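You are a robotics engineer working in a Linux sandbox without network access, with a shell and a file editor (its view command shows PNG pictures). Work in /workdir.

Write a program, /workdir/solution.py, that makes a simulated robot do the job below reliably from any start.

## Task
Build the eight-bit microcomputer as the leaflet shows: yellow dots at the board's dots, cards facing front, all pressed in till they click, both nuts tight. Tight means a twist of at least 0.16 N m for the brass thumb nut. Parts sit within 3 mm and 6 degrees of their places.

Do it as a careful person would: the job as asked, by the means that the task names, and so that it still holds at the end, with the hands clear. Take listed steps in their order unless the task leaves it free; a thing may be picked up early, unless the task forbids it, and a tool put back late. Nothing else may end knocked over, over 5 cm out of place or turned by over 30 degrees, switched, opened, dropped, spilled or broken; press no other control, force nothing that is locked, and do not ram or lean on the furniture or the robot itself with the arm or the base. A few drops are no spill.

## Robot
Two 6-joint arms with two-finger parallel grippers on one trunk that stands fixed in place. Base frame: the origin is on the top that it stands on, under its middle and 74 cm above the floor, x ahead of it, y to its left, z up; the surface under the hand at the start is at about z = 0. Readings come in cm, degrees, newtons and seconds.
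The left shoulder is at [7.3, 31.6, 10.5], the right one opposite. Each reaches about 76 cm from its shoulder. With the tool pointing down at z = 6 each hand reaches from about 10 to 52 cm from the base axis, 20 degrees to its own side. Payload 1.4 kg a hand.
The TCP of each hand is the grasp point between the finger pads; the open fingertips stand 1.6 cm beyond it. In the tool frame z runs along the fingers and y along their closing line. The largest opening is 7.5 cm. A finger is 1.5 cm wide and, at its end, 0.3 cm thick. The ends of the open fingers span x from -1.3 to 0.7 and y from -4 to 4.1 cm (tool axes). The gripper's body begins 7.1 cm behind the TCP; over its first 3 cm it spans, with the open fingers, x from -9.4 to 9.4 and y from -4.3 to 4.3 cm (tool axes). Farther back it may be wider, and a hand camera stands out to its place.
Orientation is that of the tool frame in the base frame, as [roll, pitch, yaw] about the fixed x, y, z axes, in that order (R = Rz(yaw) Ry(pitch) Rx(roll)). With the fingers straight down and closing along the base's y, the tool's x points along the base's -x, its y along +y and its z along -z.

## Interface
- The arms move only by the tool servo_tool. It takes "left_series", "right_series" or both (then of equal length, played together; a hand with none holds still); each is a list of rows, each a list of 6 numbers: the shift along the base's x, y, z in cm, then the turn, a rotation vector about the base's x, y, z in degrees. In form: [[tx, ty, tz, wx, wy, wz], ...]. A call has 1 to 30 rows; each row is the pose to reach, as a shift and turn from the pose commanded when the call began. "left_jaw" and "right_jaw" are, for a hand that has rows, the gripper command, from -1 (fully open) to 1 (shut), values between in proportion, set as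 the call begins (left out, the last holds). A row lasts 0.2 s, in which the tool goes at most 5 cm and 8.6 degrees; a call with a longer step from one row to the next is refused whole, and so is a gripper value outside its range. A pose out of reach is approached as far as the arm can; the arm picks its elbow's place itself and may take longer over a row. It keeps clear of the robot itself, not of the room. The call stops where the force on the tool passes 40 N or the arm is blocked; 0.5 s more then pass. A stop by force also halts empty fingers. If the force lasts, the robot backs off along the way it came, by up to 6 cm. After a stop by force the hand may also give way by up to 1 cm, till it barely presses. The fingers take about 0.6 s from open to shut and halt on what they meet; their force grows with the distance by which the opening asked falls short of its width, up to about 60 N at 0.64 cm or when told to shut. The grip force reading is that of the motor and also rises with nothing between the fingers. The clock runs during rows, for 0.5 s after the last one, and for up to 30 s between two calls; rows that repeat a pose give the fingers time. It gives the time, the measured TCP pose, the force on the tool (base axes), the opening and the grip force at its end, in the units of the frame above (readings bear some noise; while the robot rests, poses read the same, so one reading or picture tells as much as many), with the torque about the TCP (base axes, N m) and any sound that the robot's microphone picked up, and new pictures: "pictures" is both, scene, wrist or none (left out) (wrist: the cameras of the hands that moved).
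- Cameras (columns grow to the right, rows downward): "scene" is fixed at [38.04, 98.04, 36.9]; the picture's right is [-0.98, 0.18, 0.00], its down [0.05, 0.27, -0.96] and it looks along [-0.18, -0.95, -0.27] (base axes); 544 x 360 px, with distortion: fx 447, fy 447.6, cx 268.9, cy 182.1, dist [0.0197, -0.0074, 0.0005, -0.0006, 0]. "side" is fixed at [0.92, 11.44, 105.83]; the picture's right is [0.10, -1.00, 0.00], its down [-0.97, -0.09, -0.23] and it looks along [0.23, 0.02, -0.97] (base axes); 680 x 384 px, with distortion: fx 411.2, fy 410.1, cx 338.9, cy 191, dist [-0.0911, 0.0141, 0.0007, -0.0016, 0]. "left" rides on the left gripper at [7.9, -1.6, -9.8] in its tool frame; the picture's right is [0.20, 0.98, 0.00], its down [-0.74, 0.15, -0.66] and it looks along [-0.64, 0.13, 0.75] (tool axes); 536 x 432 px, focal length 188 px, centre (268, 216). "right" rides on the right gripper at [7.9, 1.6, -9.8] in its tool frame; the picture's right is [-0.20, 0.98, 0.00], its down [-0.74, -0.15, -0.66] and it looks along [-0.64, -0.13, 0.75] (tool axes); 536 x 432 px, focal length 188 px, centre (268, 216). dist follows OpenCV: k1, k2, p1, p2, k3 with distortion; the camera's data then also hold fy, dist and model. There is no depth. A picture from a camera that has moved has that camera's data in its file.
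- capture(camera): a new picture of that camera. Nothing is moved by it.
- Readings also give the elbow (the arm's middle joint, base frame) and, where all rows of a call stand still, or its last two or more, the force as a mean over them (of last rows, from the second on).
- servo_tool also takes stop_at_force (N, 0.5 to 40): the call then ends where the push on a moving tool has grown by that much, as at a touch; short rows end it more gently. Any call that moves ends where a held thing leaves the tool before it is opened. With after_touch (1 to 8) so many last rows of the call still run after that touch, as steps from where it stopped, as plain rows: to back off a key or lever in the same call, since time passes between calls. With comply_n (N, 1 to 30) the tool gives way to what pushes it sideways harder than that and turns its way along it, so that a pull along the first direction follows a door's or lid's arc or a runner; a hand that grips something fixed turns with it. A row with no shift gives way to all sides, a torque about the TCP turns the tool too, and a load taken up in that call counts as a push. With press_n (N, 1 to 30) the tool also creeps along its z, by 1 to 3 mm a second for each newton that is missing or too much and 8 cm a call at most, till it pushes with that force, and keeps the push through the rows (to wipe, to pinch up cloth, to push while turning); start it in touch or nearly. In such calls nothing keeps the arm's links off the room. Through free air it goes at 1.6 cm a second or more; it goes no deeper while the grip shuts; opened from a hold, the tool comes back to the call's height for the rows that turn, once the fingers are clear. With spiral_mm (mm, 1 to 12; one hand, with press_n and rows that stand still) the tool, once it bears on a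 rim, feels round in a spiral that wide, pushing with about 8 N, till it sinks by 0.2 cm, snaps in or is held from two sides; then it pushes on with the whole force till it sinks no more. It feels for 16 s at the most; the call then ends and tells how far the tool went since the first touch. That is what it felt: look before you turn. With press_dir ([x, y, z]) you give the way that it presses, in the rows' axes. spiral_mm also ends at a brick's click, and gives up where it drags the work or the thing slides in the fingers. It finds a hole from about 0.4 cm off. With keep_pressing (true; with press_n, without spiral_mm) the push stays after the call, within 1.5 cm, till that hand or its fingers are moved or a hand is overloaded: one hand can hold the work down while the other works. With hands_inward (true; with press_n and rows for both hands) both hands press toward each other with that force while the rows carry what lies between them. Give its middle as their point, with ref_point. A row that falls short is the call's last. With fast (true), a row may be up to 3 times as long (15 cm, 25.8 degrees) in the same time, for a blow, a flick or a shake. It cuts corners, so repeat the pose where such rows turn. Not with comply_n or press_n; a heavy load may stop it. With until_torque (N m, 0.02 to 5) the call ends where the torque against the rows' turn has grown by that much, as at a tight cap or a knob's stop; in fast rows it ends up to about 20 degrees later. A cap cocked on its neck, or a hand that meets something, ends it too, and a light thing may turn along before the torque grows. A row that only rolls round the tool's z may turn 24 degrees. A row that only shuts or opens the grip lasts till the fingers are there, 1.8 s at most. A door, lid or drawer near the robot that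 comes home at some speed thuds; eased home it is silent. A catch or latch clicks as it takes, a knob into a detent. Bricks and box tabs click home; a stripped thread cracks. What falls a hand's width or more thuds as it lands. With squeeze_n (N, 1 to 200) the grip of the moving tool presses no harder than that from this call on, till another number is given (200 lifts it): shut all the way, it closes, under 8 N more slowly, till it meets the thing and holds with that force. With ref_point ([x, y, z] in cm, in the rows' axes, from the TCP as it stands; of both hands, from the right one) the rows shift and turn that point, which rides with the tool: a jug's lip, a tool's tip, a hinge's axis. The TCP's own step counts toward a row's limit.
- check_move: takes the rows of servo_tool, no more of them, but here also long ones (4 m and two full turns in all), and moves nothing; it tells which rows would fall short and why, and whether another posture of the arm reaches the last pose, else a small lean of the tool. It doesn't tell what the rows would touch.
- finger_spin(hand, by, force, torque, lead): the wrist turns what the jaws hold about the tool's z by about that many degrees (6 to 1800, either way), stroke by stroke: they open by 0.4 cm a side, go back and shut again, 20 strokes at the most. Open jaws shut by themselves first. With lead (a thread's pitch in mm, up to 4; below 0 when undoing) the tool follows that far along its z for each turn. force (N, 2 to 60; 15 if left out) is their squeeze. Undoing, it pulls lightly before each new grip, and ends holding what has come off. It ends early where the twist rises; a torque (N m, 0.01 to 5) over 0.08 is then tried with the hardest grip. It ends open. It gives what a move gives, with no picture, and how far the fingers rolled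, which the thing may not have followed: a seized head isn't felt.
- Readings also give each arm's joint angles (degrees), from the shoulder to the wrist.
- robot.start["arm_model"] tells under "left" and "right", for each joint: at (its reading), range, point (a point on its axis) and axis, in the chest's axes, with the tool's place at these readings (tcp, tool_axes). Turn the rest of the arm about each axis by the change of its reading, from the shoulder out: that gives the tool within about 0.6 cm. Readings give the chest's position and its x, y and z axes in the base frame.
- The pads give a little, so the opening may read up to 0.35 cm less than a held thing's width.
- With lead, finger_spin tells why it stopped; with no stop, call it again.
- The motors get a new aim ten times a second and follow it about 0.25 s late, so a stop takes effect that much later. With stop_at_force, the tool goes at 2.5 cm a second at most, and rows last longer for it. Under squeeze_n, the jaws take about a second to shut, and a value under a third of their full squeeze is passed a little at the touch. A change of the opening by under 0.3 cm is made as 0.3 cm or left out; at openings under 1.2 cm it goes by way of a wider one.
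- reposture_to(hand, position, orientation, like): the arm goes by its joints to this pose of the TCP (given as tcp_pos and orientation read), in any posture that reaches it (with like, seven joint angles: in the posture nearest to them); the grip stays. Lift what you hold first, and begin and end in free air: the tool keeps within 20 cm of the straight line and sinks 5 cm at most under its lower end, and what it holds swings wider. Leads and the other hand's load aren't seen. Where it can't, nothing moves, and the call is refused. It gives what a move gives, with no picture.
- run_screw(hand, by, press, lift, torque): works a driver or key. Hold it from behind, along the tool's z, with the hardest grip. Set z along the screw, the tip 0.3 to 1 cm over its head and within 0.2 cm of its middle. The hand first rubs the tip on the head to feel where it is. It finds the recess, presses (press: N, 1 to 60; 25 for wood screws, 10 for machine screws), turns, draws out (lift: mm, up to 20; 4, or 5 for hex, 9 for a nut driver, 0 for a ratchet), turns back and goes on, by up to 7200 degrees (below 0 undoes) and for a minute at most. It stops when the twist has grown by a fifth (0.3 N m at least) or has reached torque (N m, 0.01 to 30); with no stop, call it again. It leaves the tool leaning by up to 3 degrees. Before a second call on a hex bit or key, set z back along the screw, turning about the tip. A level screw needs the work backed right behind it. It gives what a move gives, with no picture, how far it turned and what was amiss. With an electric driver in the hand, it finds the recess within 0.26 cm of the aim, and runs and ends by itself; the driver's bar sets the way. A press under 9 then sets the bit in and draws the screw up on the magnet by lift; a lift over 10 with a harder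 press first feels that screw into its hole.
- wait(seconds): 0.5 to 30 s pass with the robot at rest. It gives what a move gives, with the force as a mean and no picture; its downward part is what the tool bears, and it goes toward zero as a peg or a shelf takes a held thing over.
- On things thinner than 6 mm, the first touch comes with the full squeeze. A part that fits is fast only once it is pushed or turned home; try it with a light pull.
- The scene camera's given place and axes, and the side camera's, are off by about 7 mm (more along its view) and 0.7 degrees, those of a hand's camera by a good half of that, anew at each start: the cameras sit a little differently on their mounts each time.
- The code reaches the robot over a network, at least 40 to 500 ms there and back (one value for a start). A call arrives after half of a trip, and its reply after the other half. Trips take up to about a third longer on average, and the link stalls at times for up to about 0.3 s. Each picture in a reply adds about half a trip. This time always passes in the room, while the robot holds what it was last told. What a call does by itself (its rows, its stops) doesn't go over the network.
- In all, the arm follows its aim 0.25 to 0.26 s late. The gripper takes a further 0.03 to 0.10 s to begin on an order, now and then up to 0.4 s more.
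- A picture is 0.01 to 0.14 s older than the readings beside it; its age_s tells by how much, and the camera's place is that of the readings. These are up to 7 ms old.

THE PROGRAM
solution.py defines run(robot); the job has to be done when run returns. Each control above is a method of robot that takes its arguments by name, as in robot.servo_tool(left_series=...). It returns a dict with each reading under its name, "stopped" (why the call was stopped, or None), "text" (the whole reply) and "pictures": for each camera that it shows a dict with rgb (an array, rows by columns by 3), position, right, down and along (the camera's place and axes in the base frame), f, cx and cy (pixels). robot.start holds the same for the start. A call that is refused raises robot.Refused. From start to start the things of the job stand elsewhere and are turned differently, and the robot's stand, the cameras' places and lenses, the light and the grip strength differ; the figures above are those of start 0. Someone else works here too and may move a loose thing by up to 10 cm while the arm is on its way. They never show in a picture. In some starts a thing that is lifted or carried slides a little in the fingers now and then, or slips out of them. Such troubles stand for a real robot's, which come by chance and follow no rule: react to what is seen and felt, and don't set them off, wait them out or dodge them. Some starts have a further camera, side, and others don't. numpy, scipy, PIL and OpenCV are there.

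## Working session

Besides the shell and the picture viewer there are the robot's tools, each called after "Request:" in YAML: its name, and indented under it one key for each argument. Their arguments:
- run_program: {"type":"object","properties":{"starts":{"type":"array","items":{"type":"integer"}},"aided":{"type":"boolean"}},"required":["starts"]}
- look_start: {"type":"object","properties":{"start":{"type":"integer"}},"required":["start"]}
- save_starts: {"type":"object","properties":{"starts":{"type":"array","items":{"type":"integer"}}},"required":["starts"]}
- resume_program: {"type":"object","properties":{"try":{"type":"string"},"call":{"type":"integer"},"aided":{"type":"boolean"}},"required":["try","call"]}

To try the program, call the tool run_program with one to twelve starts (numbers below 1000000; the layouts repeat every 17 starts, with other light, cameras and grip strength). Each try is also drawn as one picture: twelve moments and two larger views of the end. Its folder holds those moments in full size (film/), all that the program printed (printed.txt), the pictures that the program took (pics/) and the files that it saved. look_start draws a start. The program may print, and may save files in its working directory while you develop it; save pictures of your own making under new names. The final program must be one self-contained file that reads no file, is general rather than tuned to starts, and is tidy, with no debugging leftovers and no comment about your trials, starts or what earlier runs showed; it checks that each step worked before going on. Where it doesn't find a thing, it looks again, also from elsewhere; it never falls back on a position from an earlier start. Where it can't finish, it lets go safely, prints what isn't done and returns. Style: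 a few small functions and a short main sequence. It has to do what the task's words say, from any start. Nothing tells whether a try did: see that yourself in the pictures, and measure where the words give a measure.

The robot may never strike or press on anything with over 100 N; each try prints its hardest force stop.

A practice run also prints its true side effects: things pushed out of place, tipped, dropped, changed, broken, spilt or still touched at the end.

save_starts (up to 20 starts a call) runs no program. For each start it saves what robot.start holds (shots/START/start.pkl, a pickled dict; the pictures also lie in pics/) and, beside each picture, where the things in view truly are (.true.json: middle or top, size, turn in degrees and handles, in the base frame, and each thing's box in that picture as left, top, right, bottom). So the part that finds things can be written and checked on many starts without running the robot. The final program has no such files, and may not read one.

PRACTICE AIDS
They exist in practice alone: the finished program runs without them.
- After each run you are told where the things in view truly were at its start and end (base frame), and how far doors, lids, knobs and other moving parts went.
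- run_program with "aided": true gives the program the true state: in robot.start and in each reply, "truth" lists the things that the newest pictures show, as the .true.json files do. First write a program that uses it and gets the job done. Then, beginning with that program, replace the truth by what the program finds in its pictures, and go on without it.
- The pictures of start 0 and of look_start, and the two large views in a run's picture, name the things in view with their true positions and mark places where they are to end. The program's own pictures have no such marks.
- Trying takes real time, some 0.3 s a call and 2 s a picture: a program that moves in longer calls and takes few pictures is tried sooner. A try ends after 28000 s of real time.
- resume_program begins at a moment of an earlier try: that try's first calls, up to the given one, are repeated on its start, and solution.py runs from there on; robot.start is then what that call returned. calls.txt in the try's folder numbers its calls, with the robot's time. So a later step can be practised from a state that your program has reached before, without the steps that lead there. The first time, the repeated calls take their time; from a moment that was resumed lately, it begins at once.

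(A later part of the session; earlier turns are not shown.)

```bash
cd /workdir/runs/016_start4; grep -v " see " log.txt | cut -c1-220
```

```text
[3] turn 50 9 [ -0.05  -0.13  -0.11  -1.29  -0.2  -49.68] F [-3.  -0.5  0.6] M [ 0.02 -0.01  0.1 ] lag [-0.43  0.8  -0.77 -1.05 -1.82  1.19] gap 2.21
[4] [([29.8, 17.8, 4.9], -83.0, 0, [0.0, 9.8]), ([20.9, 22.9, 10.1], 138.0, 0, [9.5, 10.8])]
[5] turn 50 7 [ -0.03  -0.13  -0.    -0.79   0.11 -39.09] F [-4.8  1.7  1.8] M [-0.16 -0.08  0.09] lag [-0.29  1.16 -0.86 -1.79 -1.31  0.81] gap 2.21
[6] [([29.8, 17.8, 4.9], -83.0, 0, [0.0, 9.8]), ([20.9, 22.9, 10.1], 99.0, 0, [9.5, 10.8])]
[9] [([29.8, 17.8, 4.9], -83.0, 0, [0.0, 9.8]), ([20.9, 22.9, 10.1], 99.0, 0, [9.5, 10.8])]
[10] start yaw 180 255
[12] saved 148
[14]  settle 1 [0.04 0.01 0.03] [ 0.06  0.17 -0.15] bias [0.09 0.58 0.48 0.12 0.32 0.33]
[16] grip 2.3 16.3 [ 0.02 -0.02 -0.04 -0.04  0.27 -0.14]
[18] turn 100 17 [ -0.04  -0.09  -0.09  -0.81  -0.04 -99.93] F [-3.4  2.   0.8] M [-0.01 -0.03  0.08] lag [-0.28  0.88 -1.29 -1.11 -0.41  1.08] gap 2.3
[19] [([29.8, 17.8, 4.9], -83.0, 0, [0.0, 9.8]), ([20.9, 22.9, 10.1], 1.0, 0, [9.4, 10.7])]
[21] turn 100 17 [ -0.06   0.     0.05   0.69   0.01 -99.56] F [ 2.8 -1.9 -0.2] M [ 0.03 -0.14  0.09] lag [-0.7  -0.69  0.08  0.76 -0.58  1.02] gap 2.3
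[22] [([29.8, 17.8, 4.9], -83.0, 0, [0.0, 9.8]), ([20.9, 22.9, 10.1], -98.0, 0, [9.4, 10.7])]
[27] saved 163
[29]  settle 1 [ 0.05  0.08 -0.  ] [-0.07  0.01 -0.21] bias [0.09 0.58 0.48 0.12 0.32 0.33]
[31] grip 2.27 16.1 [-0.05 -0.11 -0.03  0.13  0.01 -0.21]
[33] turn 100 17 [  -0.03   -0.02   -0.11   -0.79    0.05 -100.22] F [-4.   2.1  0.4] M [-0.01 -0.11  0.05] lag [-0.19  0.77 -1.24 -0.99  0.78  0.86] gap 2.27
[34] [([29.8, 17.8, 4.9], -83.0, 0, [0.0, 9.8]), ([20.9, 22.9, 10.1], 162.0, 0, [9.4, 10.7])]
[36] turn 100 17 [ -0.16   0.03   0.04   0.3    0.6  -99.75] F [ 3.6 -1.7 -0.2] M [-0.08  0.01  0.08] lag [-0.41 -0.86  0.06  0.64 -0.14  1.12] gap 2.27
[37] [([29.8, 17.8, 4.9], -83.0, 0, [0.0, 9.8]), ([20.9, 22.9, 10.0], 62.0, 0, [9.4, 10.7])]
[42] saved 178
[44]  settle 1 [-0.    0.02  0.01] [ 0.2   0.02 -0.12] bias [0.09 0.58 0.48 0.12 0.32 0.33]
[46] grip 2.3 15.6 [ 0.02 -0.07 -0.02  0.4   0.11 -0.11]
[48] turn 100 17 [ -0.04  -0.06  -0.11  -0.85  -0.07 -99.72] F [-4.3  3.   0.3] M [0.05 0.02 0.07] lag [-0.35  0.79 -1.27 -1.08  0.76  1.21] gap 2.3
[49] [([29.8, 17.8, 4.9], -83.0, 0, [0.0, 9.8]), ([20.9, 22.9, 10.0], -38.0, 0, [9.4, 10.7])]
[51] turn 100 17 [ -0.13  -0.01   0.1    0.49   0.14 -99.75] F [ 3.5 -1.6  0.3] M [ 0.04 -0.04  0.06] lag [-0.67 -0.69  0.15  0.52 -0.56  0.86] gap 2.3
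[52] [([29.8, 17.8, 4.9], -83.0, 0, [0.0, 9.8]), ([20.9, 22.9, 10.0], -138.0, 0, [9.3, 10.6])]
[57] saved 193
[59]  settle 1 [-0.   -0.01  0.01] [-0.12  0.07  0.03] bias [0.09 0.58 0.48 0.12 0.32 0.33]
[61] grip 2.3 15.9 [ 0.08 -0.07 -0.03  0.08  0.17  0.03]
[63] turn 100 17 [ -0.11  -0.01  -0.11  -1.31   0.3  -99.82] F [-3.9  2.4 -0.2] M [ 0.03 -0.07  0.09] lag [-0.17  0.48 -1.06 -1.23  0.03  1.3 ] gap 2.29
[64] [([29.8, 17.8, 4.9], -83.0, 0, [0.0, 9.8]), ([20.9, 22.9, 10.0], 125.0, 0, [9.3, 10.6])]
[66] turn 100 17 [ -0.06  -0.02   0.04   0.62   0.07 -99.76] F [ 1.4 -1.  -0.2] M [-0.01 -0.03  0.08] lag [-0.58 -0.69  0.04  0.74 -0.38  0.94] gap 2.29
[67] [([29.8, 17.8, 4.9], -83.0, 0, [0.0, 9.8]), ([20.9, 22.9, 9.9], 27.0, 0, [9.3, 10.6])]
[72] saved 208
[74]  settle 1 [-0.03  0.03  0.03] [ 0.06  0.07 -0.17] bias [0.09 0.58 0.48 0.12 0.32 0.33]
[76] grip 2.29 15.7 [-0.02 -0.08 -0.05  0.26  0.16 -0.26]
[78] turn 100 17 [ -0.07  -0.    -0.12  -1.02   0.12 -99.82] F [-3.6  2.8  1.1] M [-0.01 -0.09  0.04] lag [-0.29  0.62 -1.17 -1.09  0.68  1.17] gap 2.27
[79] [([29.8, 17.8, 4.9], -83.0, 0, [0.0, 9.8]), ([20.9, 22.9, 9.9], -74.0, 0, [9.3, 10.6])]
[81] turn 100 17 [ -0.16   0.     0.04   0.35   0.37 -99.35] F [ 2.7 -1.8  0.7] M [-0.01 -0.1   0.08] lag [-0.58 -0.87  0.1   0.63 -0.35  1.35] gap 2.27
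[82] [([29.8, 17.8, 4.9], -83.0, 0, [0.0, 9.8]), ([20.9, 22.9, 9.9], -174.0, 0, [9.2, 10.6])]
[87] saved 223
```

```bash
cd /workdir && ls && cat build.sh && wc -l src/* dev.py solution.py && cat src/a_geo.py src/b_vision.py
```

```text
__pycache__
an1.py
an2.py
ba0.py
ba1.py
ba2.py
ba3.py
ba_in.pkl
ba_out.pkl
ba_out2.pkl
build.sh
dev.py
fing.py
kin.py
layouts.pkl
lib.py
log.txt
mont.py
ortho.py
pics
prog.py
rack.py
rack_ba.pkl
reach.py
runs
shots
solution.py
src
start0
sweep.pkl
tray.py
tray_ba.pkl
trk.py
v
xp.py
resume: call number = prefix calls + own calls (see calls.txt; _n is one more than own calls). Board moved 6.5cm was NOT flagged as side effect. After force stop cmd = measured pose.
#!/bin/sh
cd /workdir; cat src/*.py > prog.py
   74 src/a_geo.py
  130 src/b_vision.py
  100 src/c_kit.py
  195 src/d_arm.py
  117 src/e_bench.py
  119 src/f_skills.py
   58 dev.py
   30 solution.py
  823 total
"""Builds the eight-bit microcomputer: seven chips, five cards, the hold-down bar and two nuts.

The arms' readings are too coarse for the fits, so each hand's camera matches solid models of the
kit to its pictures and steers the held part against the board in the same picture.
Lengths are in cm, angles in degrees, forces in N; poses are 4 x 4 matrices.
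"""
import cv2
import numpy as np
from numpy.linalg import inv, norm
from scipy.spatial.transform import Rotation


class Setback(Exception):
    """A step did not work out."""


# ---------------------------------------------------------------- poses and solids

def pose(shift=(0, 0, 0), turn=(0, 0, 0)):
    T = np.eye(4)
    T[:3, :3] = cv2.Rodrigues(np.radians(np.array(turn, float)))[0]
    T[:3, 3] = shift
    return T


def flat(x, y, yaw=0, z=0):
    return pose([x, y, z], [0, 0, yaw])


def up(height):
    return pose([0, 0, height])


def split(T):
    """Shift and rotation vector of a pose."""
    return np.r_[T[:3, 3], Rotation.from_matrix(T[:3, :3]).as_rotvec(degrees=True)]


def yaw_of(T):
    return np.degrees(np.arctan2(T[1, 0], T[0, 0]))


def apply(T, points):
    return np.asarray(points, float) @ T[:3, :3].T + T[:3, 3]


def unit(v):
    return v / (norm(v, axis=-1, keepdims=True) + 1e-9)


def grid(*axes):
    return np.stack(np.meshgrid(*axes, indexing="ij"), -1).reshape(-1, len(axes)).astype(float)


def prism(ring, low, high, colour):
    """A convex solid: its lower ring of corners, its upper one and its colour."""
    return np.c_[ring, np.full(len(ring), low)], np.c_[ring, np.full(len(ring), high)], colour


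def box(x, y, length, width, low, high, colour=(0, 0, 0)):
    ring = np.array([[-1, -1], [1, -1], [1, 1], [-1, 1]]) * [length / 2, width / 2]
    return prism(ring + [x, y], low, high, colour)


def disc(x, y, radius, low, high, colour, sides=10, twist=0):
    angle = np.radians(np.arange(sides) * 360 / sides + twist)
    ring = np.c_[np.cos(angle), np.sin(angle)] * radius * (1 + 3.3 / sides ** 2)
    return prism(ring + [x, y], low, high, colour)


def moved(solids, T):
    return [(apply(T, low), apply(T, high), colour) for low, high, colour in solids]


# ---------------------------------------------------------------- matching models to pictures

FOCAL, CENTRE, FREE_ROWS = 187.5, np.array([268.0, 216.0]), 262
WIDE, NARROW = (8, 6, 4, 4, 3, 3, 2, 2, 1.5, 1, 1), (3, 2, 2, 1.5, 1, 1)


def pixels(points):
    return points[..., :2] / np.maximum(points[..., 2:], 0.5) * FOCAL + CENTRE


def sample(image, uv):
    return cv2.remap(image, uv.astype(np.float32), None, cv2.INTER_LINEAR, borderMode=cv2.BORDER_REPLICATE)


class Model:
    """Convex solids with points along their edges."""

    def __init__(self, solids, step):
        planes, self.first, rows = [], [], []
        for k, (low, high, _) in enumerate(solids):
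            low2, high2 = np.roll(low, -1, 0), np.roll(high, -1, 0)
            top = unit(np.cross(low[1] - low[0], low[2] - low[1]))
            side = unit(np.cross(low2 - low, high - low))
            self.first.append(len(planes))
            planes += [np.r_[n, n @ p] for n, p in zip([top, -top, *side], [high[0], low[0], *low])]
            for i in range(len(low)):
                for a, b, *faces in ((high[i], high2[i], top, side[i]), (low[i], low2[i], -top, side[i]),
                                     (low[i], high[i], side[i - 1], side[i])):
                    count = max(1, int(norm(b - a) / step)) if norm(b - a) > 0.06 else 0
                    rows += [np.r_[a + (b - a) * (j + 1) / (count + 1), unit(b - a), faces[0], faces[1], k]
                             for j in range(count)]
        rows = np.array(rows)
        self.points, self.tangents, self.face1, self.face2 = np.split(rows[:, :12], 4, 1)
        self.owner, self.planes = rows[:, 12].astype(int), np.array(planes)
        self.colours = np.array([colour for _, _, colour in solids], float)

    def cast(self, eye, rays):
        """The solid that each ray meets first, and how far along it."""
        slope = rays @ self.planes[:, :3].T
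        slope[np.abs(slope) < 1e-9] = 1e-9
        t = (self.planes[:, 3] - self.planes[:, :3] @ eye) / slope
        near = np.maximum.reduceat(np.where(slope < 0, t, -1e9), self.first, 1)
        far = np.minimum.reduceat(np.where(slope > 0, t, 1e9), self.first, 1)
        near[(near > far) | (near < 0)] = np.inf
        return near.argmin(1), near.min(1)

    def edges(self, T, ground, hidden):
        """The edge points in view, the way outward at each, and the step in colour across it."""
        eye, seen = inv(T)[:3, 3], apply(T, self.points)
        rays, uv = self.points - eye, pixels(seen)
        front1, front2 = (self.face1 * rays).sum(1) < 0, (self.face2 * rays).sum(1) < 0
        fold = front1 & front2 & (self.face1[:, 2] > 0.9)
        i = np.flatnonzero(((front1 != front2) | fold) & (seen[:, 2] > 3) & (np.abs(uv - CENTRE) < CENTRE - 3).all(1)
                           & (sample(hidden, uv[None])[0] == 0))
        out = unit(np.cross(rays[i], self.tangents[i]))
        out *= np.sign((out * (self.face2[i] + np.where(fold[i, None], -1, 1) * self.face1[i])).sum(1))[:, None]
        pixel = out * seen[i, 2:] / FOCAL
        inner, depth = self.cast(eye, rays[i] - 0.1 * pixel)
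        outer, behind = self.cast(eye, rays[i] + 0.7 * pixel)
        own = self.colours[self.owner[i]]
        step = own - np.where(np.isfinite(behind)[:, None], self.colours[outer], ground)
        step = np.where(fold[i, None], 0.28 * own, step)
        keep = (inner == self.owner[i]) & np.isfinite(depth) & (behind > 0.97) & (norm(step, axis=1) > 25)
        return self.points[i[keep]], out[keep], unit(step[keep])


def nearest_edges(image, T, points, out, step, reach):
    """Where the picture shows each edge point, the edge's normal there, and how plain it is."""
    seen = apply(T, points)
    uv = pixels(seen)
    across = unit(np.cross(seen, np.cross(out @ T[:3, :3].T, seen)))
    along = unit(pixels(seen + 0.01 * np.cross(unit(seen), across)) - uv)
    normal = along[:, ::-1] * [1, -1]
    normal *= np.sign((normal * (pixels(seen + 0.01 * across) - uv)).sum(1))[:, None]
    s = np.arange(-2 * reach - 2, 2 * reach + 2.1, 0.5)
    line = uv[:, None] + s[None, :, None] * normal[:, None]
    profile = sum(sample(image, line + k * along[:, None]) for k in (-1, 0, 1)) / 3
    slope = ((profile[:, :-2] - profile[:, 2:]) * step[:, None]).sum(2)
    slope, s = (slope[:, :-2] + 2 * slope[:, 1:-1] + slope[:, 2:]) / 4, s[2:-2]
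    peak = (slope[:, 1:-1] >= slope[:, :-2]) & (slope[:, 1:-1] > slope[:, 2:])
    score = peak * np.sqrt(np.clip(slope[:, 1:-1], 0, 60)) * np.exp(-0.5 * (s[1:-1] / reach) ** 2)
    best = score.argmax(1) + 1
    left, middle, right = (slope[np.arange(len(best)), best + k] for k in (-1, 0, 1))
    shift = s[best] + 0.25 * np.clip((left - right) / np.minimum(left - 2 * middle + right, -1e-6), -1, 1)
    return uv + shift[:, None] * normal, normal, np.clip((middle - 4) / 16, 0, 1) * (score.max(1) > 0)


def track(image, hidden, model, start, ground, slack, reaches, pivot=np.eye(4)):
    """The model's pose before the camera and the share of its edges that fit.

    It may leave start by about slack: shifts and turns in the axes of pivot, a frame on the model.
    """
    T, prior = start, np.diag(1 / np.array(slack, float) ** 2)
    for k, reach in enumerate(reaches):
        if k in (0, len(reaches) // 2, len(reaches) - 1):
            points, out, step = model.edges(T, ground, hidden)
            if len(points) < 12:
                return start, 0
        uv, normal, plain = nearest_edges(image, T, points, out, step, reach)
        for _ in range(4):
            seen = apply(T, points)
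            miss = ((uv - pixels(seen)) * normal).sum(1)
            weight = plain / (1 + (miss / (0.45 * reach)) ** 2) ** 2
            pull = np.c_[normal, -(normal * seen[:, :2]).sum(1) / seen[:, 2]] * FOCAL / seen[:, 2:] @ (T @ pivot)[:3, :3]
            J = np.c_[pull, np.radians(np.cross(apply(inv(pivot), points), pull))]
            change = np.linalg.solve(J.T @ (J * weight[:, None]) + prior,
                                     J.T @ (weight * miss) - prior @ split(inv(start @ pivot) @ T @ pivot))
            T = T @ pivot @ pose(change[:3], change[3:]) @ inv(pivot)
    return T, weight.mean()


def aligned(image, hidden, model, T, ground, span):
    """The pose turned about the camera by the shift, up to span pixels, that matches the colours best."""
    uv = grid(np.arange(1.5, FREE_ROWS - 2, 4), np.arange(1.5, 536, 4))[:, ::-1]
    rays = np.c_[(uv - CENTRE) / FOCAL, np.ones(len(uv))]
    solid, depth = model.cast(inv(T)[:3, 3], rays @ T[:3, :3])
    hit = np.isfinite(depth)
    if not hit.any():
        return T
    drawn = np.where(hit[:, None], model.colours[solid], ground).reshape(-1, 134, 3).astype(np.float32)
    small, free = (cv2.resize(a[:4 * len(drawn)], (134, len(drawn)), interpolation=cv2.INTER_AREA)
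                   for a in (image, 1 - hidden.astype(np.float32)))
    small, drawn = (cv2.GaussianBlur(a, (0, 0), 0.8) - cv2.GaussianBlur(a, (0, 0), 4) for a in (small, drawn))
    pad = span // 4
    small = cv2.copyMakeBorder(small * free[..., None], pad, pad, pad, pad, cv2.BORDER_CONSTANT)
    shift = (np.array(cv2.minMaxLoc(cv2.matchTemplate(small, drawn, cv2.TM_CCORR))[3]) - pad) * 4
    middle = rays[hit].mean(0)
    return pose(turn=np.degrees(np.cross(unit(middle), unit(middle + np.r_[shift / FOCAL, 0])))) @ T
```

```bash
cd /workdir && cat src/c_kit.py src/d_arm.py
```

```text
# ---------------------------------------------------------------- the kit, as the leaflet shows it

GREEN, BLACK, CREAM, YELLOW = (45, 110, 50), (48, 40, 38), (225, 210, 178), (220, 182, 45)
STEEL, BRASS, GOLD, WOOD = (170, 160, 150), (130, 105, 25), (175, 133, 50), (135, 90, 50)
TABLE, BEIGE, FINGER = (115, 135, 155), (190, 170, 140), (55, 52, 50)
PCB_TOP, SOCKET_TOP, SLOT_TOP, SHOULDER, STUD_TOP = 1.4, 1.83, 2.6, 8.0, 9.8
SLOT_X, POST_Y, TRAY_FLOOR, RACK_FLOOR = -6.2, 8.2, 0.4, 0.8
# name, colour, the body's length, width and top; the socket's x, y, length, width and contact row
CHIPS = [("processor", CREAM, 5.2, 1.44, 0.8, 5.8, 6.2, 5.35, 2.05, 0.762),
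         ("first memory chip", BLACK, 3.7, 1.42, 0.8, 3.0, 2.2, 3.83, 2.05, 0.762),
         ("second memory chip", BLACK, 3.7, 1.42, 0.8, 8.8, 2.2, 3.83, 2.05, 0.762),
         ("window chip", (120, 110, 105), 3.7, 1.42, 0.8, 3.0, -1.8, 3.83, 2.05, 0.762),
         ("timer", (115, 55, 120), 3.17, 1.42, 0.8, 8.8, -1.8, 3.32, 2.05, 0.762),
         ("clock", STEEL, 2.0, 1.27, 0.9, 3.0, -6.0, 2.06, 1.33, 0.381),
         ("relay", (45, 85, 170), 2.0, 1.5, 1.9, 8.8, -6.0, 2.06, 1.57, 0.508)]
# name, colour, the slot's y
CARDS = [("red card", (150, 30, 25), 5.2), ("yellow card", (200, 155, 15), 2.6), ("blue card", (30, 60, 115), 0),
         ("white card", (195, 180, 155), -2.6), ("black card", (40, 36, 30), -5.2)]
FINGERTIP = np.array([0.07, 0, 1.48])


def hold(height, yaw, tilt):
    """The tool in a part's frame: fingertips at that height, tilted about their closing line."""
    lift = 0.3 * abs(np.sin(np.radians(tilt)))
    return flat(0, 0, yaw, height + lift) @ pose(turn=[0, 180 + tilt, 0]) @ pose(-FINGERTIP)


class Thing:
    """Something with a shape, whose pose is kept relative to its host: a stand, a hand or the table."""

    def __init__(self, name, solids, colour, step=0.3):
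        self.name, self.solids, self.colour, self.step = name, solids, colour, step
        self.model = Model(solids, step)
        self.host = self.local = None
        corners = [np.vstack(solid[:2]) for solid in solids]
        self.lows, self.highs = np.array([c.min(0) for c in corners]), np.array([c.max(0) for c in corners])

    @property
    def pose(self):
        return self.local if self.host is None else self.host.pose @ self.local

    def put(self, T, host=None):
        self.host, self.local = host, T if host is None else inv(host.pose) @ T

    def distance(self, points):
        local = apply(inv(self.pose), points)[:, None]
        return np.maximum(self.lows - local, local - self.highs).max(2).min(1)


class Part(Thing):
    """A thing to be fitted: its seat on the board, how deep it goes in and how it is held."""

    def __init__(self, name, kind, solids, seat, depth, width, height, yaws, turns=(0,)):
        super().__init__(name, solids, solids[0][2], 0.12 if kind in ("chip", "nut") else 0.2)
        self.kind, self.seat, self.depth, self.width, self.height = kind, seat, depth, width, height
        self.yaws, self.turns, self.top, self.done = yaws, turns, self.highs[:, 2].max(), False


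def make_board():
    solids = [box(0, 0, 25.6, 19.2, 1.14, 1.18, STEEL), box(0, 0, 24.55, 18.35, 1.18, PCB_TOP, GREEN)]
    solids += [box(SLOT_X, y, 7.65, 1.21, PCB_TOP, SLOT_TOP, CREAM) for _, _, y in CARDS]
    for *_, x, y, length, width, row in CHIPS:
        solids += [box(x, y, length, width, PCB_TOP, SOCKET_TOP, BLACK),
                   disc(x - length / 2 - 0.51, y, 0.255, PCB_TOP, PCB_TOP + 0.01, YELLOW, 8)]
        solids += [box(x, y + s * row, length - 0.31, 0.38, SOCKET_TOP, SOCKET_TOP + 0.01, GOLD) for s in (-1, 1)]
    for y in (POST_Y, -POST_Y):
        solids += [disc(SLOT_X, y, 0.42, PCB_TOP, SHOULDER, BRASS, 6, 30),
                   disc(SLOT_X, y, 0.2, SHOULDER, STUD_TOP, STEEL, 8)]
    return Thing("board", solids, GREEN)


def make_tray():
    solids = [box(0, 0, 17.8, 25.8, 0, TRAY_FLOOR, BEIGE)]
    for s in (-1, 1):
        solids += [box(s * 8.75, 0, 0.3, 25.8, TRAY_FLOOR, 0.95, BEIGE), box(0, s * 12.75, 17.2, 0.3, TRAY_FLOOR, 0.95, BEIGE)]
    return Thing("tray", solids, BEIGE)


def make_parts():
    """The parts in the leaflet's order. A part's frame stands at the middle of its underside."""
    parts = []
    for name, colour, length, width, top, x, y, *_ in CHIPS:
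        solids = [box(0, 0, length, width, 0.4, top, colour), disc(0.33 - length / 2, 0, 0.25, top, top + 0.01, YELLOW)]
        if name in ("processor", "timer"):
            solids.append(box(-0.2, 0, 1, 0.95, top, top + 0.03, GOLD))
        parts.append(Part(name, "chip", solids, flat(x, y, 0, SOCKET_TOP - 0.36), 0.36, length,
                          max(0.42, top - 0.9), (90, -90)))
    for name, colour, y in CARDS:
        solids = [box(0, 0, 9.2, 0.16, 0.8, 6.1, colour), box(0, 0, 4.2, 0.8, 5.2, 6.2, np.multiply(colour, 1.1)),
                  box(0, 0, 6.4, 0.16, 0, 0.8, GOLD)]
        parts.append(Part(name, "card", solids, flat(SLOT_X, y, 0, SLOT_TOP - 0.8), 0.8, 0.8, 4.9, (0, 180)))
    solids = [box(0, 0, 1.8, 18.6, 0, 1, (200, 195, 185))] + [disc(0, y, 0.4, 1, 1.01, BLACK) for y in (POST_Y, -POST_Y)]
    parts.append(Part("bar", "bar", solids, flat(SLOT_X, 0, 0, SHOULDER), 1.8, 1.8, 0.3, (90, -90), (0, 180)))
    for name, y in (("back nut", POST_Y), ("front nut", -POST_Y)):
        solids = [disc(0, 0, 1.17, 0.5, 1.3, (175, 125, 25), 16), disc(0, 0, 0.25, 1.3, 1.31, BLACK, 8)]
        around = range(0, 360, 15)
        parts.append(Part(name, "nut", solids, flat(SLOT_X, y, 0, SHOULDER + 1), 0.8, 2.34, 0.45, around, around))
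    return parts


# ---------------------------------------------------------------- the arms

SHOULDERS = {"left": np.array([6, 30, 10.5]), "right": np.array([6, -30, 10.5])}
MOUNTS = {"left": pose([7.9, -1.6, -9.8], [-34.37, -27.97, 74.67]),
          "right": pose([7.9, 1.6, -9.8], [-29.58, -36.22, 96.78])}
LINKS = np.array([[2, 0, 0], [0, 0, 26.4], [-6, 0, 24.5], [0, 0, 7.4], [0, 0, 0], [4.4, 16.63, 0]])
AXES, FLANGE = np.eye(3)[[2, 1, 1, 1, 0, 1]], pose(turn=[-90, 0, 0])
LOWEST, HIGHEST = np.array([-140, -88, 22, -88, 15, -118]), np.array([140, 118, 175, 88, 165, 118])
# How far a joint trails its command by friction, either way, and by weight; its stiffness in N cm a degree.
FRICTION, DROOP = np.array([0.48, 1.35, 0.85, 0.7, 0.65, 0.8]), np.array([0, 0, -0.5, -0.15, 0, 0])
STIFFNESS = np.radians([8000, 8000, 8000, 1000, 1000, 1000])


def chain(side, q):
    """The frames of the six joints and of the tool."""
    frames = [pose(SHOULDERS[side])]
    for axis, link, angle in zip(AXES, LINKS, q):
        frames.append(frames[-1] @ pose(turn=axis * angle) @ pose(link))
    return frames[:6] + [frames[6] @ FLANGE]


def joints_for(side, T):
    """The joint angles for tool poses."""
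    wrist = T[..., :3, :] @ [-4.4, 0, -16.63, 1] - SHOULDERS[side]
    swing = np.arctan2(wrist[..., 1], wrist[..., 0])
    back = Rotation.from_rotvec(-swing.reshape(-1, 1) * AXES[0]).as_matrix().reshape(*swing.shape, 3, 3)
    M = back @ T[..., :3, :3] @ FLANGE[:3, :3].T
    pitch = np.arctan2(-M[..., 0, 1], -M[..., 2, 1]) + np.pi
    r, z = norm(wrist[..., :2], axis=-1) - 2 - 7.4 * np.sin(pitch), wrist[..., 2] - 7.4 * np.cos(pitch)
    upper, fore = 26.4, np.hypot(6, 24.5)
    bend = np.arccos(np.clip((r * r + z * z - upper ** 2 - fore ** 2) / (2 * upper * fore), -1, 1))
    shoulder = np.arctan2(r, z) - np.arctan2(fore * np.sin(bend), upper + fore * np.cos(bend))
    elbow = bend + np.arctan2(6, 24.5)
    return np.degrees(np.stack([swing, shoulder, elbow, pitch - shoulder - elbow, np.arccos(np.clip(M[..., 1, 1], -1, 1)),
                                np.arctan2(M[..., 1, 0], -M[..., 1, 2])], -1))


def room(q):
    """How far joint angles stay inside their limits."""
    return (np.minimum(q - LOWEST, HIGHEST - q) / [1, 1, 2, 1, 1, 1]).min(-1)


def levers(side, q, point):
    """Each joint's torque for a downward unit force at a point of the tool."""
    *joints, tool = chain(side, q)
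    return np.array([-np.cross(T[:3, :3] @ axis, apply(tool, point) - T[:3, 3])[2] for T, axis in zip(joints, AXES)])


def fingers(gap, bulk=0.0):
    def ring(s, x0, x1, y0, y1, z):
        return np.array([[x, s * (gap / 2 + y), z] for x, y in ((x0, y0), (x1, y0), (x1, y1), (x0, y1))])[::s]
    return [(ring(s, -4.5, 0.61 + bulk / 5, 0.18, 1.31 + bulk, -3), ring(s, -0.56, 0.71, -0.02, 0.2, 1.48), FINGER)
            for s in (1, -1)]


class Arm:
    """One arm with its camera. Its pose is what the readings tell, set right by the errors learnt so far."""

    def __init__(self, robot, side):
        self.robot, self.side, self.mount = robot, side, MOUNTS[side]
        self.errors, self.bias = np.zeros(10), np.zeros(6)
        self.held, self.clicks = None, 0
        self.note(robot.start)
        self.aim = self.read

    def note(self, reply):
        T = pose(reply[self.side + "_tcp_pos"])
        T[:3, :3] = Rotation.from_euler("xyz", reply[self.side + "_orientation"], degrees=True).as_matrix()
        self.read, self.gap = joints_for(self.side, T), reply[self.side + "_finger_gap"]
        self.clicks += "snap" in reply["text"] or "click" in reply["text"]

    def skew(self, q, errors):
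        """True joint angles less their readings: offsets, and sag under the hand's weight."""
        return errors[:6] + np.r_[0, errors[6:], 0] * levers(self.side, q, [-4.4, 0, -13]) / 30

    @property
    def pose(self):
        return self.tool_at(self.read)

    @property
    def camera(self):
        return self.pose @ self.mount

    def tool_at(self, q):
        return chain(self.side, q + self.skew(q, self.errors))[-1]

    def solve(self, T):
        """The joint readings at which the tool truly has this pose."""
        q = joints_for(self.side, T)
        return q - self.skew(q - self.skew(q, self.errors), self.errors)

    def strain(self, T, lift):
        """What it costs to work at these tool poses and lift from them; endless where it can't be done."""
        spare = np.minimum(*(room(joints_for(self.side, up(z) @ T) - self.errors[:6]) for z in (0, lift)))
        return np.where(spare > 3, np.maximum(10 - spare, 0) ** 2 * 0.6, np.inf)

    def play(self, aims, gap=None, **options):
        """Commands these joint readings, one to a row."""
        if gap is not None:
            options[self.side + "_jaw"] = 1 - gap / 3.75
        aims = np.clip(aims, LOWEST + 0.3, HIGHEST - 0.3)
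        for first in range(0, len(aims), 24):
            now, rows = chain(self.side, self.aim)[-1], []
            for self.aim in aims[first:first + 24]:
                T = chain(self.side, self.aim)[-1]
                rows.append(np.r_[T[:3, 3] - now[:3, 3], split(T @ inv(now))[3:]].tolist())
            reply = self.robot.servo_tool(**{self.side + "_series": rows}, **options)
            self.note(reply)
            if reply["stopped"]:
                self.aim = self.read
                raise Setback("the %s arm was stopped: %s" % (self.side, reply["stopped"]))

    def resync(self):
        """Makes the commanded pose known again; for free air only."""
        T = chain(self.side, self.read)[-1]
        self.aim, self.bias = self.read, np.zeros(6)
        self.note(self.robot.reposture_to(hand=self.side, position=T[:3, 3].tolist(), orientation=Rotation.from_matrix(
            T[:3, :3]).as_euler("xyz", degrees=True).tolist()))

    def between(self, a, b, pace):
        A, B = chain(self.side, a)[-1], chain(self.side, b)[-1]
        count = int(max(norm(B[:3, 3] - A[:3, 3]) * 1.2 / pace, np.abs(b - a).max() / pace / 1.5,
                        norm(split(B @ inv(A))[3:]) / pace / 1.5)) + 1
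        return list(np.linspace(a, b, count + 1)[1:])

    def follow(self, path, pace=3, **options):
        """Moves through joint readings, with the command ahead of each joint by its friction."""
        last, lead, aims = self.read, self.aim - self.read - DROOP, [self.aim]
        for goal in path:
            for q in self.between(last, goal, pace):
                lead = np.clip(lead + 10 * (q - last), -FRICTION, FRICTION)
                aims += self.between(aims[-1], q + DROOP + lead, 3.6)
                last = q
        self.play(aims[1:] + aims[-1:], **options)

    def go(self, T, pace=1.5, **options):
        """Moves the tool along a straight line."""
        start = self.pose
        step = split(inv(start) @ T)
        count = int(max(norm(step[:3]), norm(step[3:]) / 3) / pace) + 1
        self.follow([self.solve(start @ pose(step[:3] * k / count, step[3:] * k / count))
                     for k in range(1, count + 1)], pace, **options)

    def downward(self, T):
        return self.solve(up(-0.5) @ T) - self.solve(up(0.5) @ T)

    def settle(self, T, point, within):
        """Brings a point of the tool exactly to its place at T, by short run-ups from above."""
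        goal, down = self.solve(T), self.downward(T)
        way = np.where(down < 0, -1, 1)
        for attempt in range(10):
            miss = apply(self.pose, point) - apply(T, point)
            if attempt and norm(miss * [1, 1, 0.4]) < within * (1 + attempt / 10) and norm(split(inv(T) @ self.pose)[3:]) < 1:
                break
            if attempt:
                self.bias = np.clip(self.bias + (goal - self.read) / min(attempt, 2), -3, 3)
            end = goal + DROOP + way * FRICTION + self.bias
            back = end - way * (2 * FRICTION + 0.7) - 0.3 * down
            self.play(self.between(self.aim, back, 2) + list(np.linspace(back, end, 5)) + [end])

    def lower(self, depth):
        """Goes on straight down from a settled pose; what it meets is pressed only lightly."""
        end = self.aim + self.solve(up(-depth) @ self.pose) - self.read
        self.play(list(np.linspace(self.aim, end, int(depth / 0.25) + 2)[1:]) + [end])

    def push(self, force, point=FINGERTIP):
        """Presses straight down on what the tool touches, with nothing to the sides; 0 lets the arm go slack."""
        torque = force * levers(self.side, self.read, point)
        end = self.read + DROOP + torque / STIFFNESS + (force > 0) * np.clip(self.downward(self.pose) * 5, -1, 1) * FRICTION
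        self.play(self.between(self.aim, end, 0.7) + [end])

    def jaws(self, gap, squeeze=200):
        self.play([self.aim] * (7 if gap == 0 else 4), gap, squeeze_n=squeeze)

    def snap(self):
        self.image = self.robot.capture(camera=self.side)["pictures"][self.side]["rgb"].astype(np.float32)

    def hidden(self, solids=()):
        """The pixels that the hand, and these solids in its frame, cover."""
        mask = np.zeros((432, 536), np.uint8)
        mask[FREE_ROWS:] = 1
        for low, high, _ in moved(fingers(self.gap, 0.5) + list(solids), inv(self.mount)):
            cv2.fillConvexPoly(mask, cv2.convexHull(pixels(np.vstack([low, high])).round().astype(np.int32)), 1)
        return cv2.dilate(mask, np.ones((5, 5), np.uint8))

    def find_fingers(self, image):
        """Learns how the camera sits on its mount from where it shows the fingers."""
        model, mask = Model(fingers(self.gap), 0.15), np.zeros((432, 536), np.uint8)
        start = aligned(image, mask, model, inv(MOUNTS[self.side]), (130, 130, 130), 16)
        start = pose(apply(start, [0, 0, 0]) - inv(MOUNTS[self.side])[:3, 3]) @ inv(MOUNTS[self.side])
        T, quality = track(image, mask, model, start, (130, 130, 130), (0.3, 0.3, 0.3, 0.05, 0.05, 0.05), WIDE)
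        self.mount = inv(T)
        return quality
```

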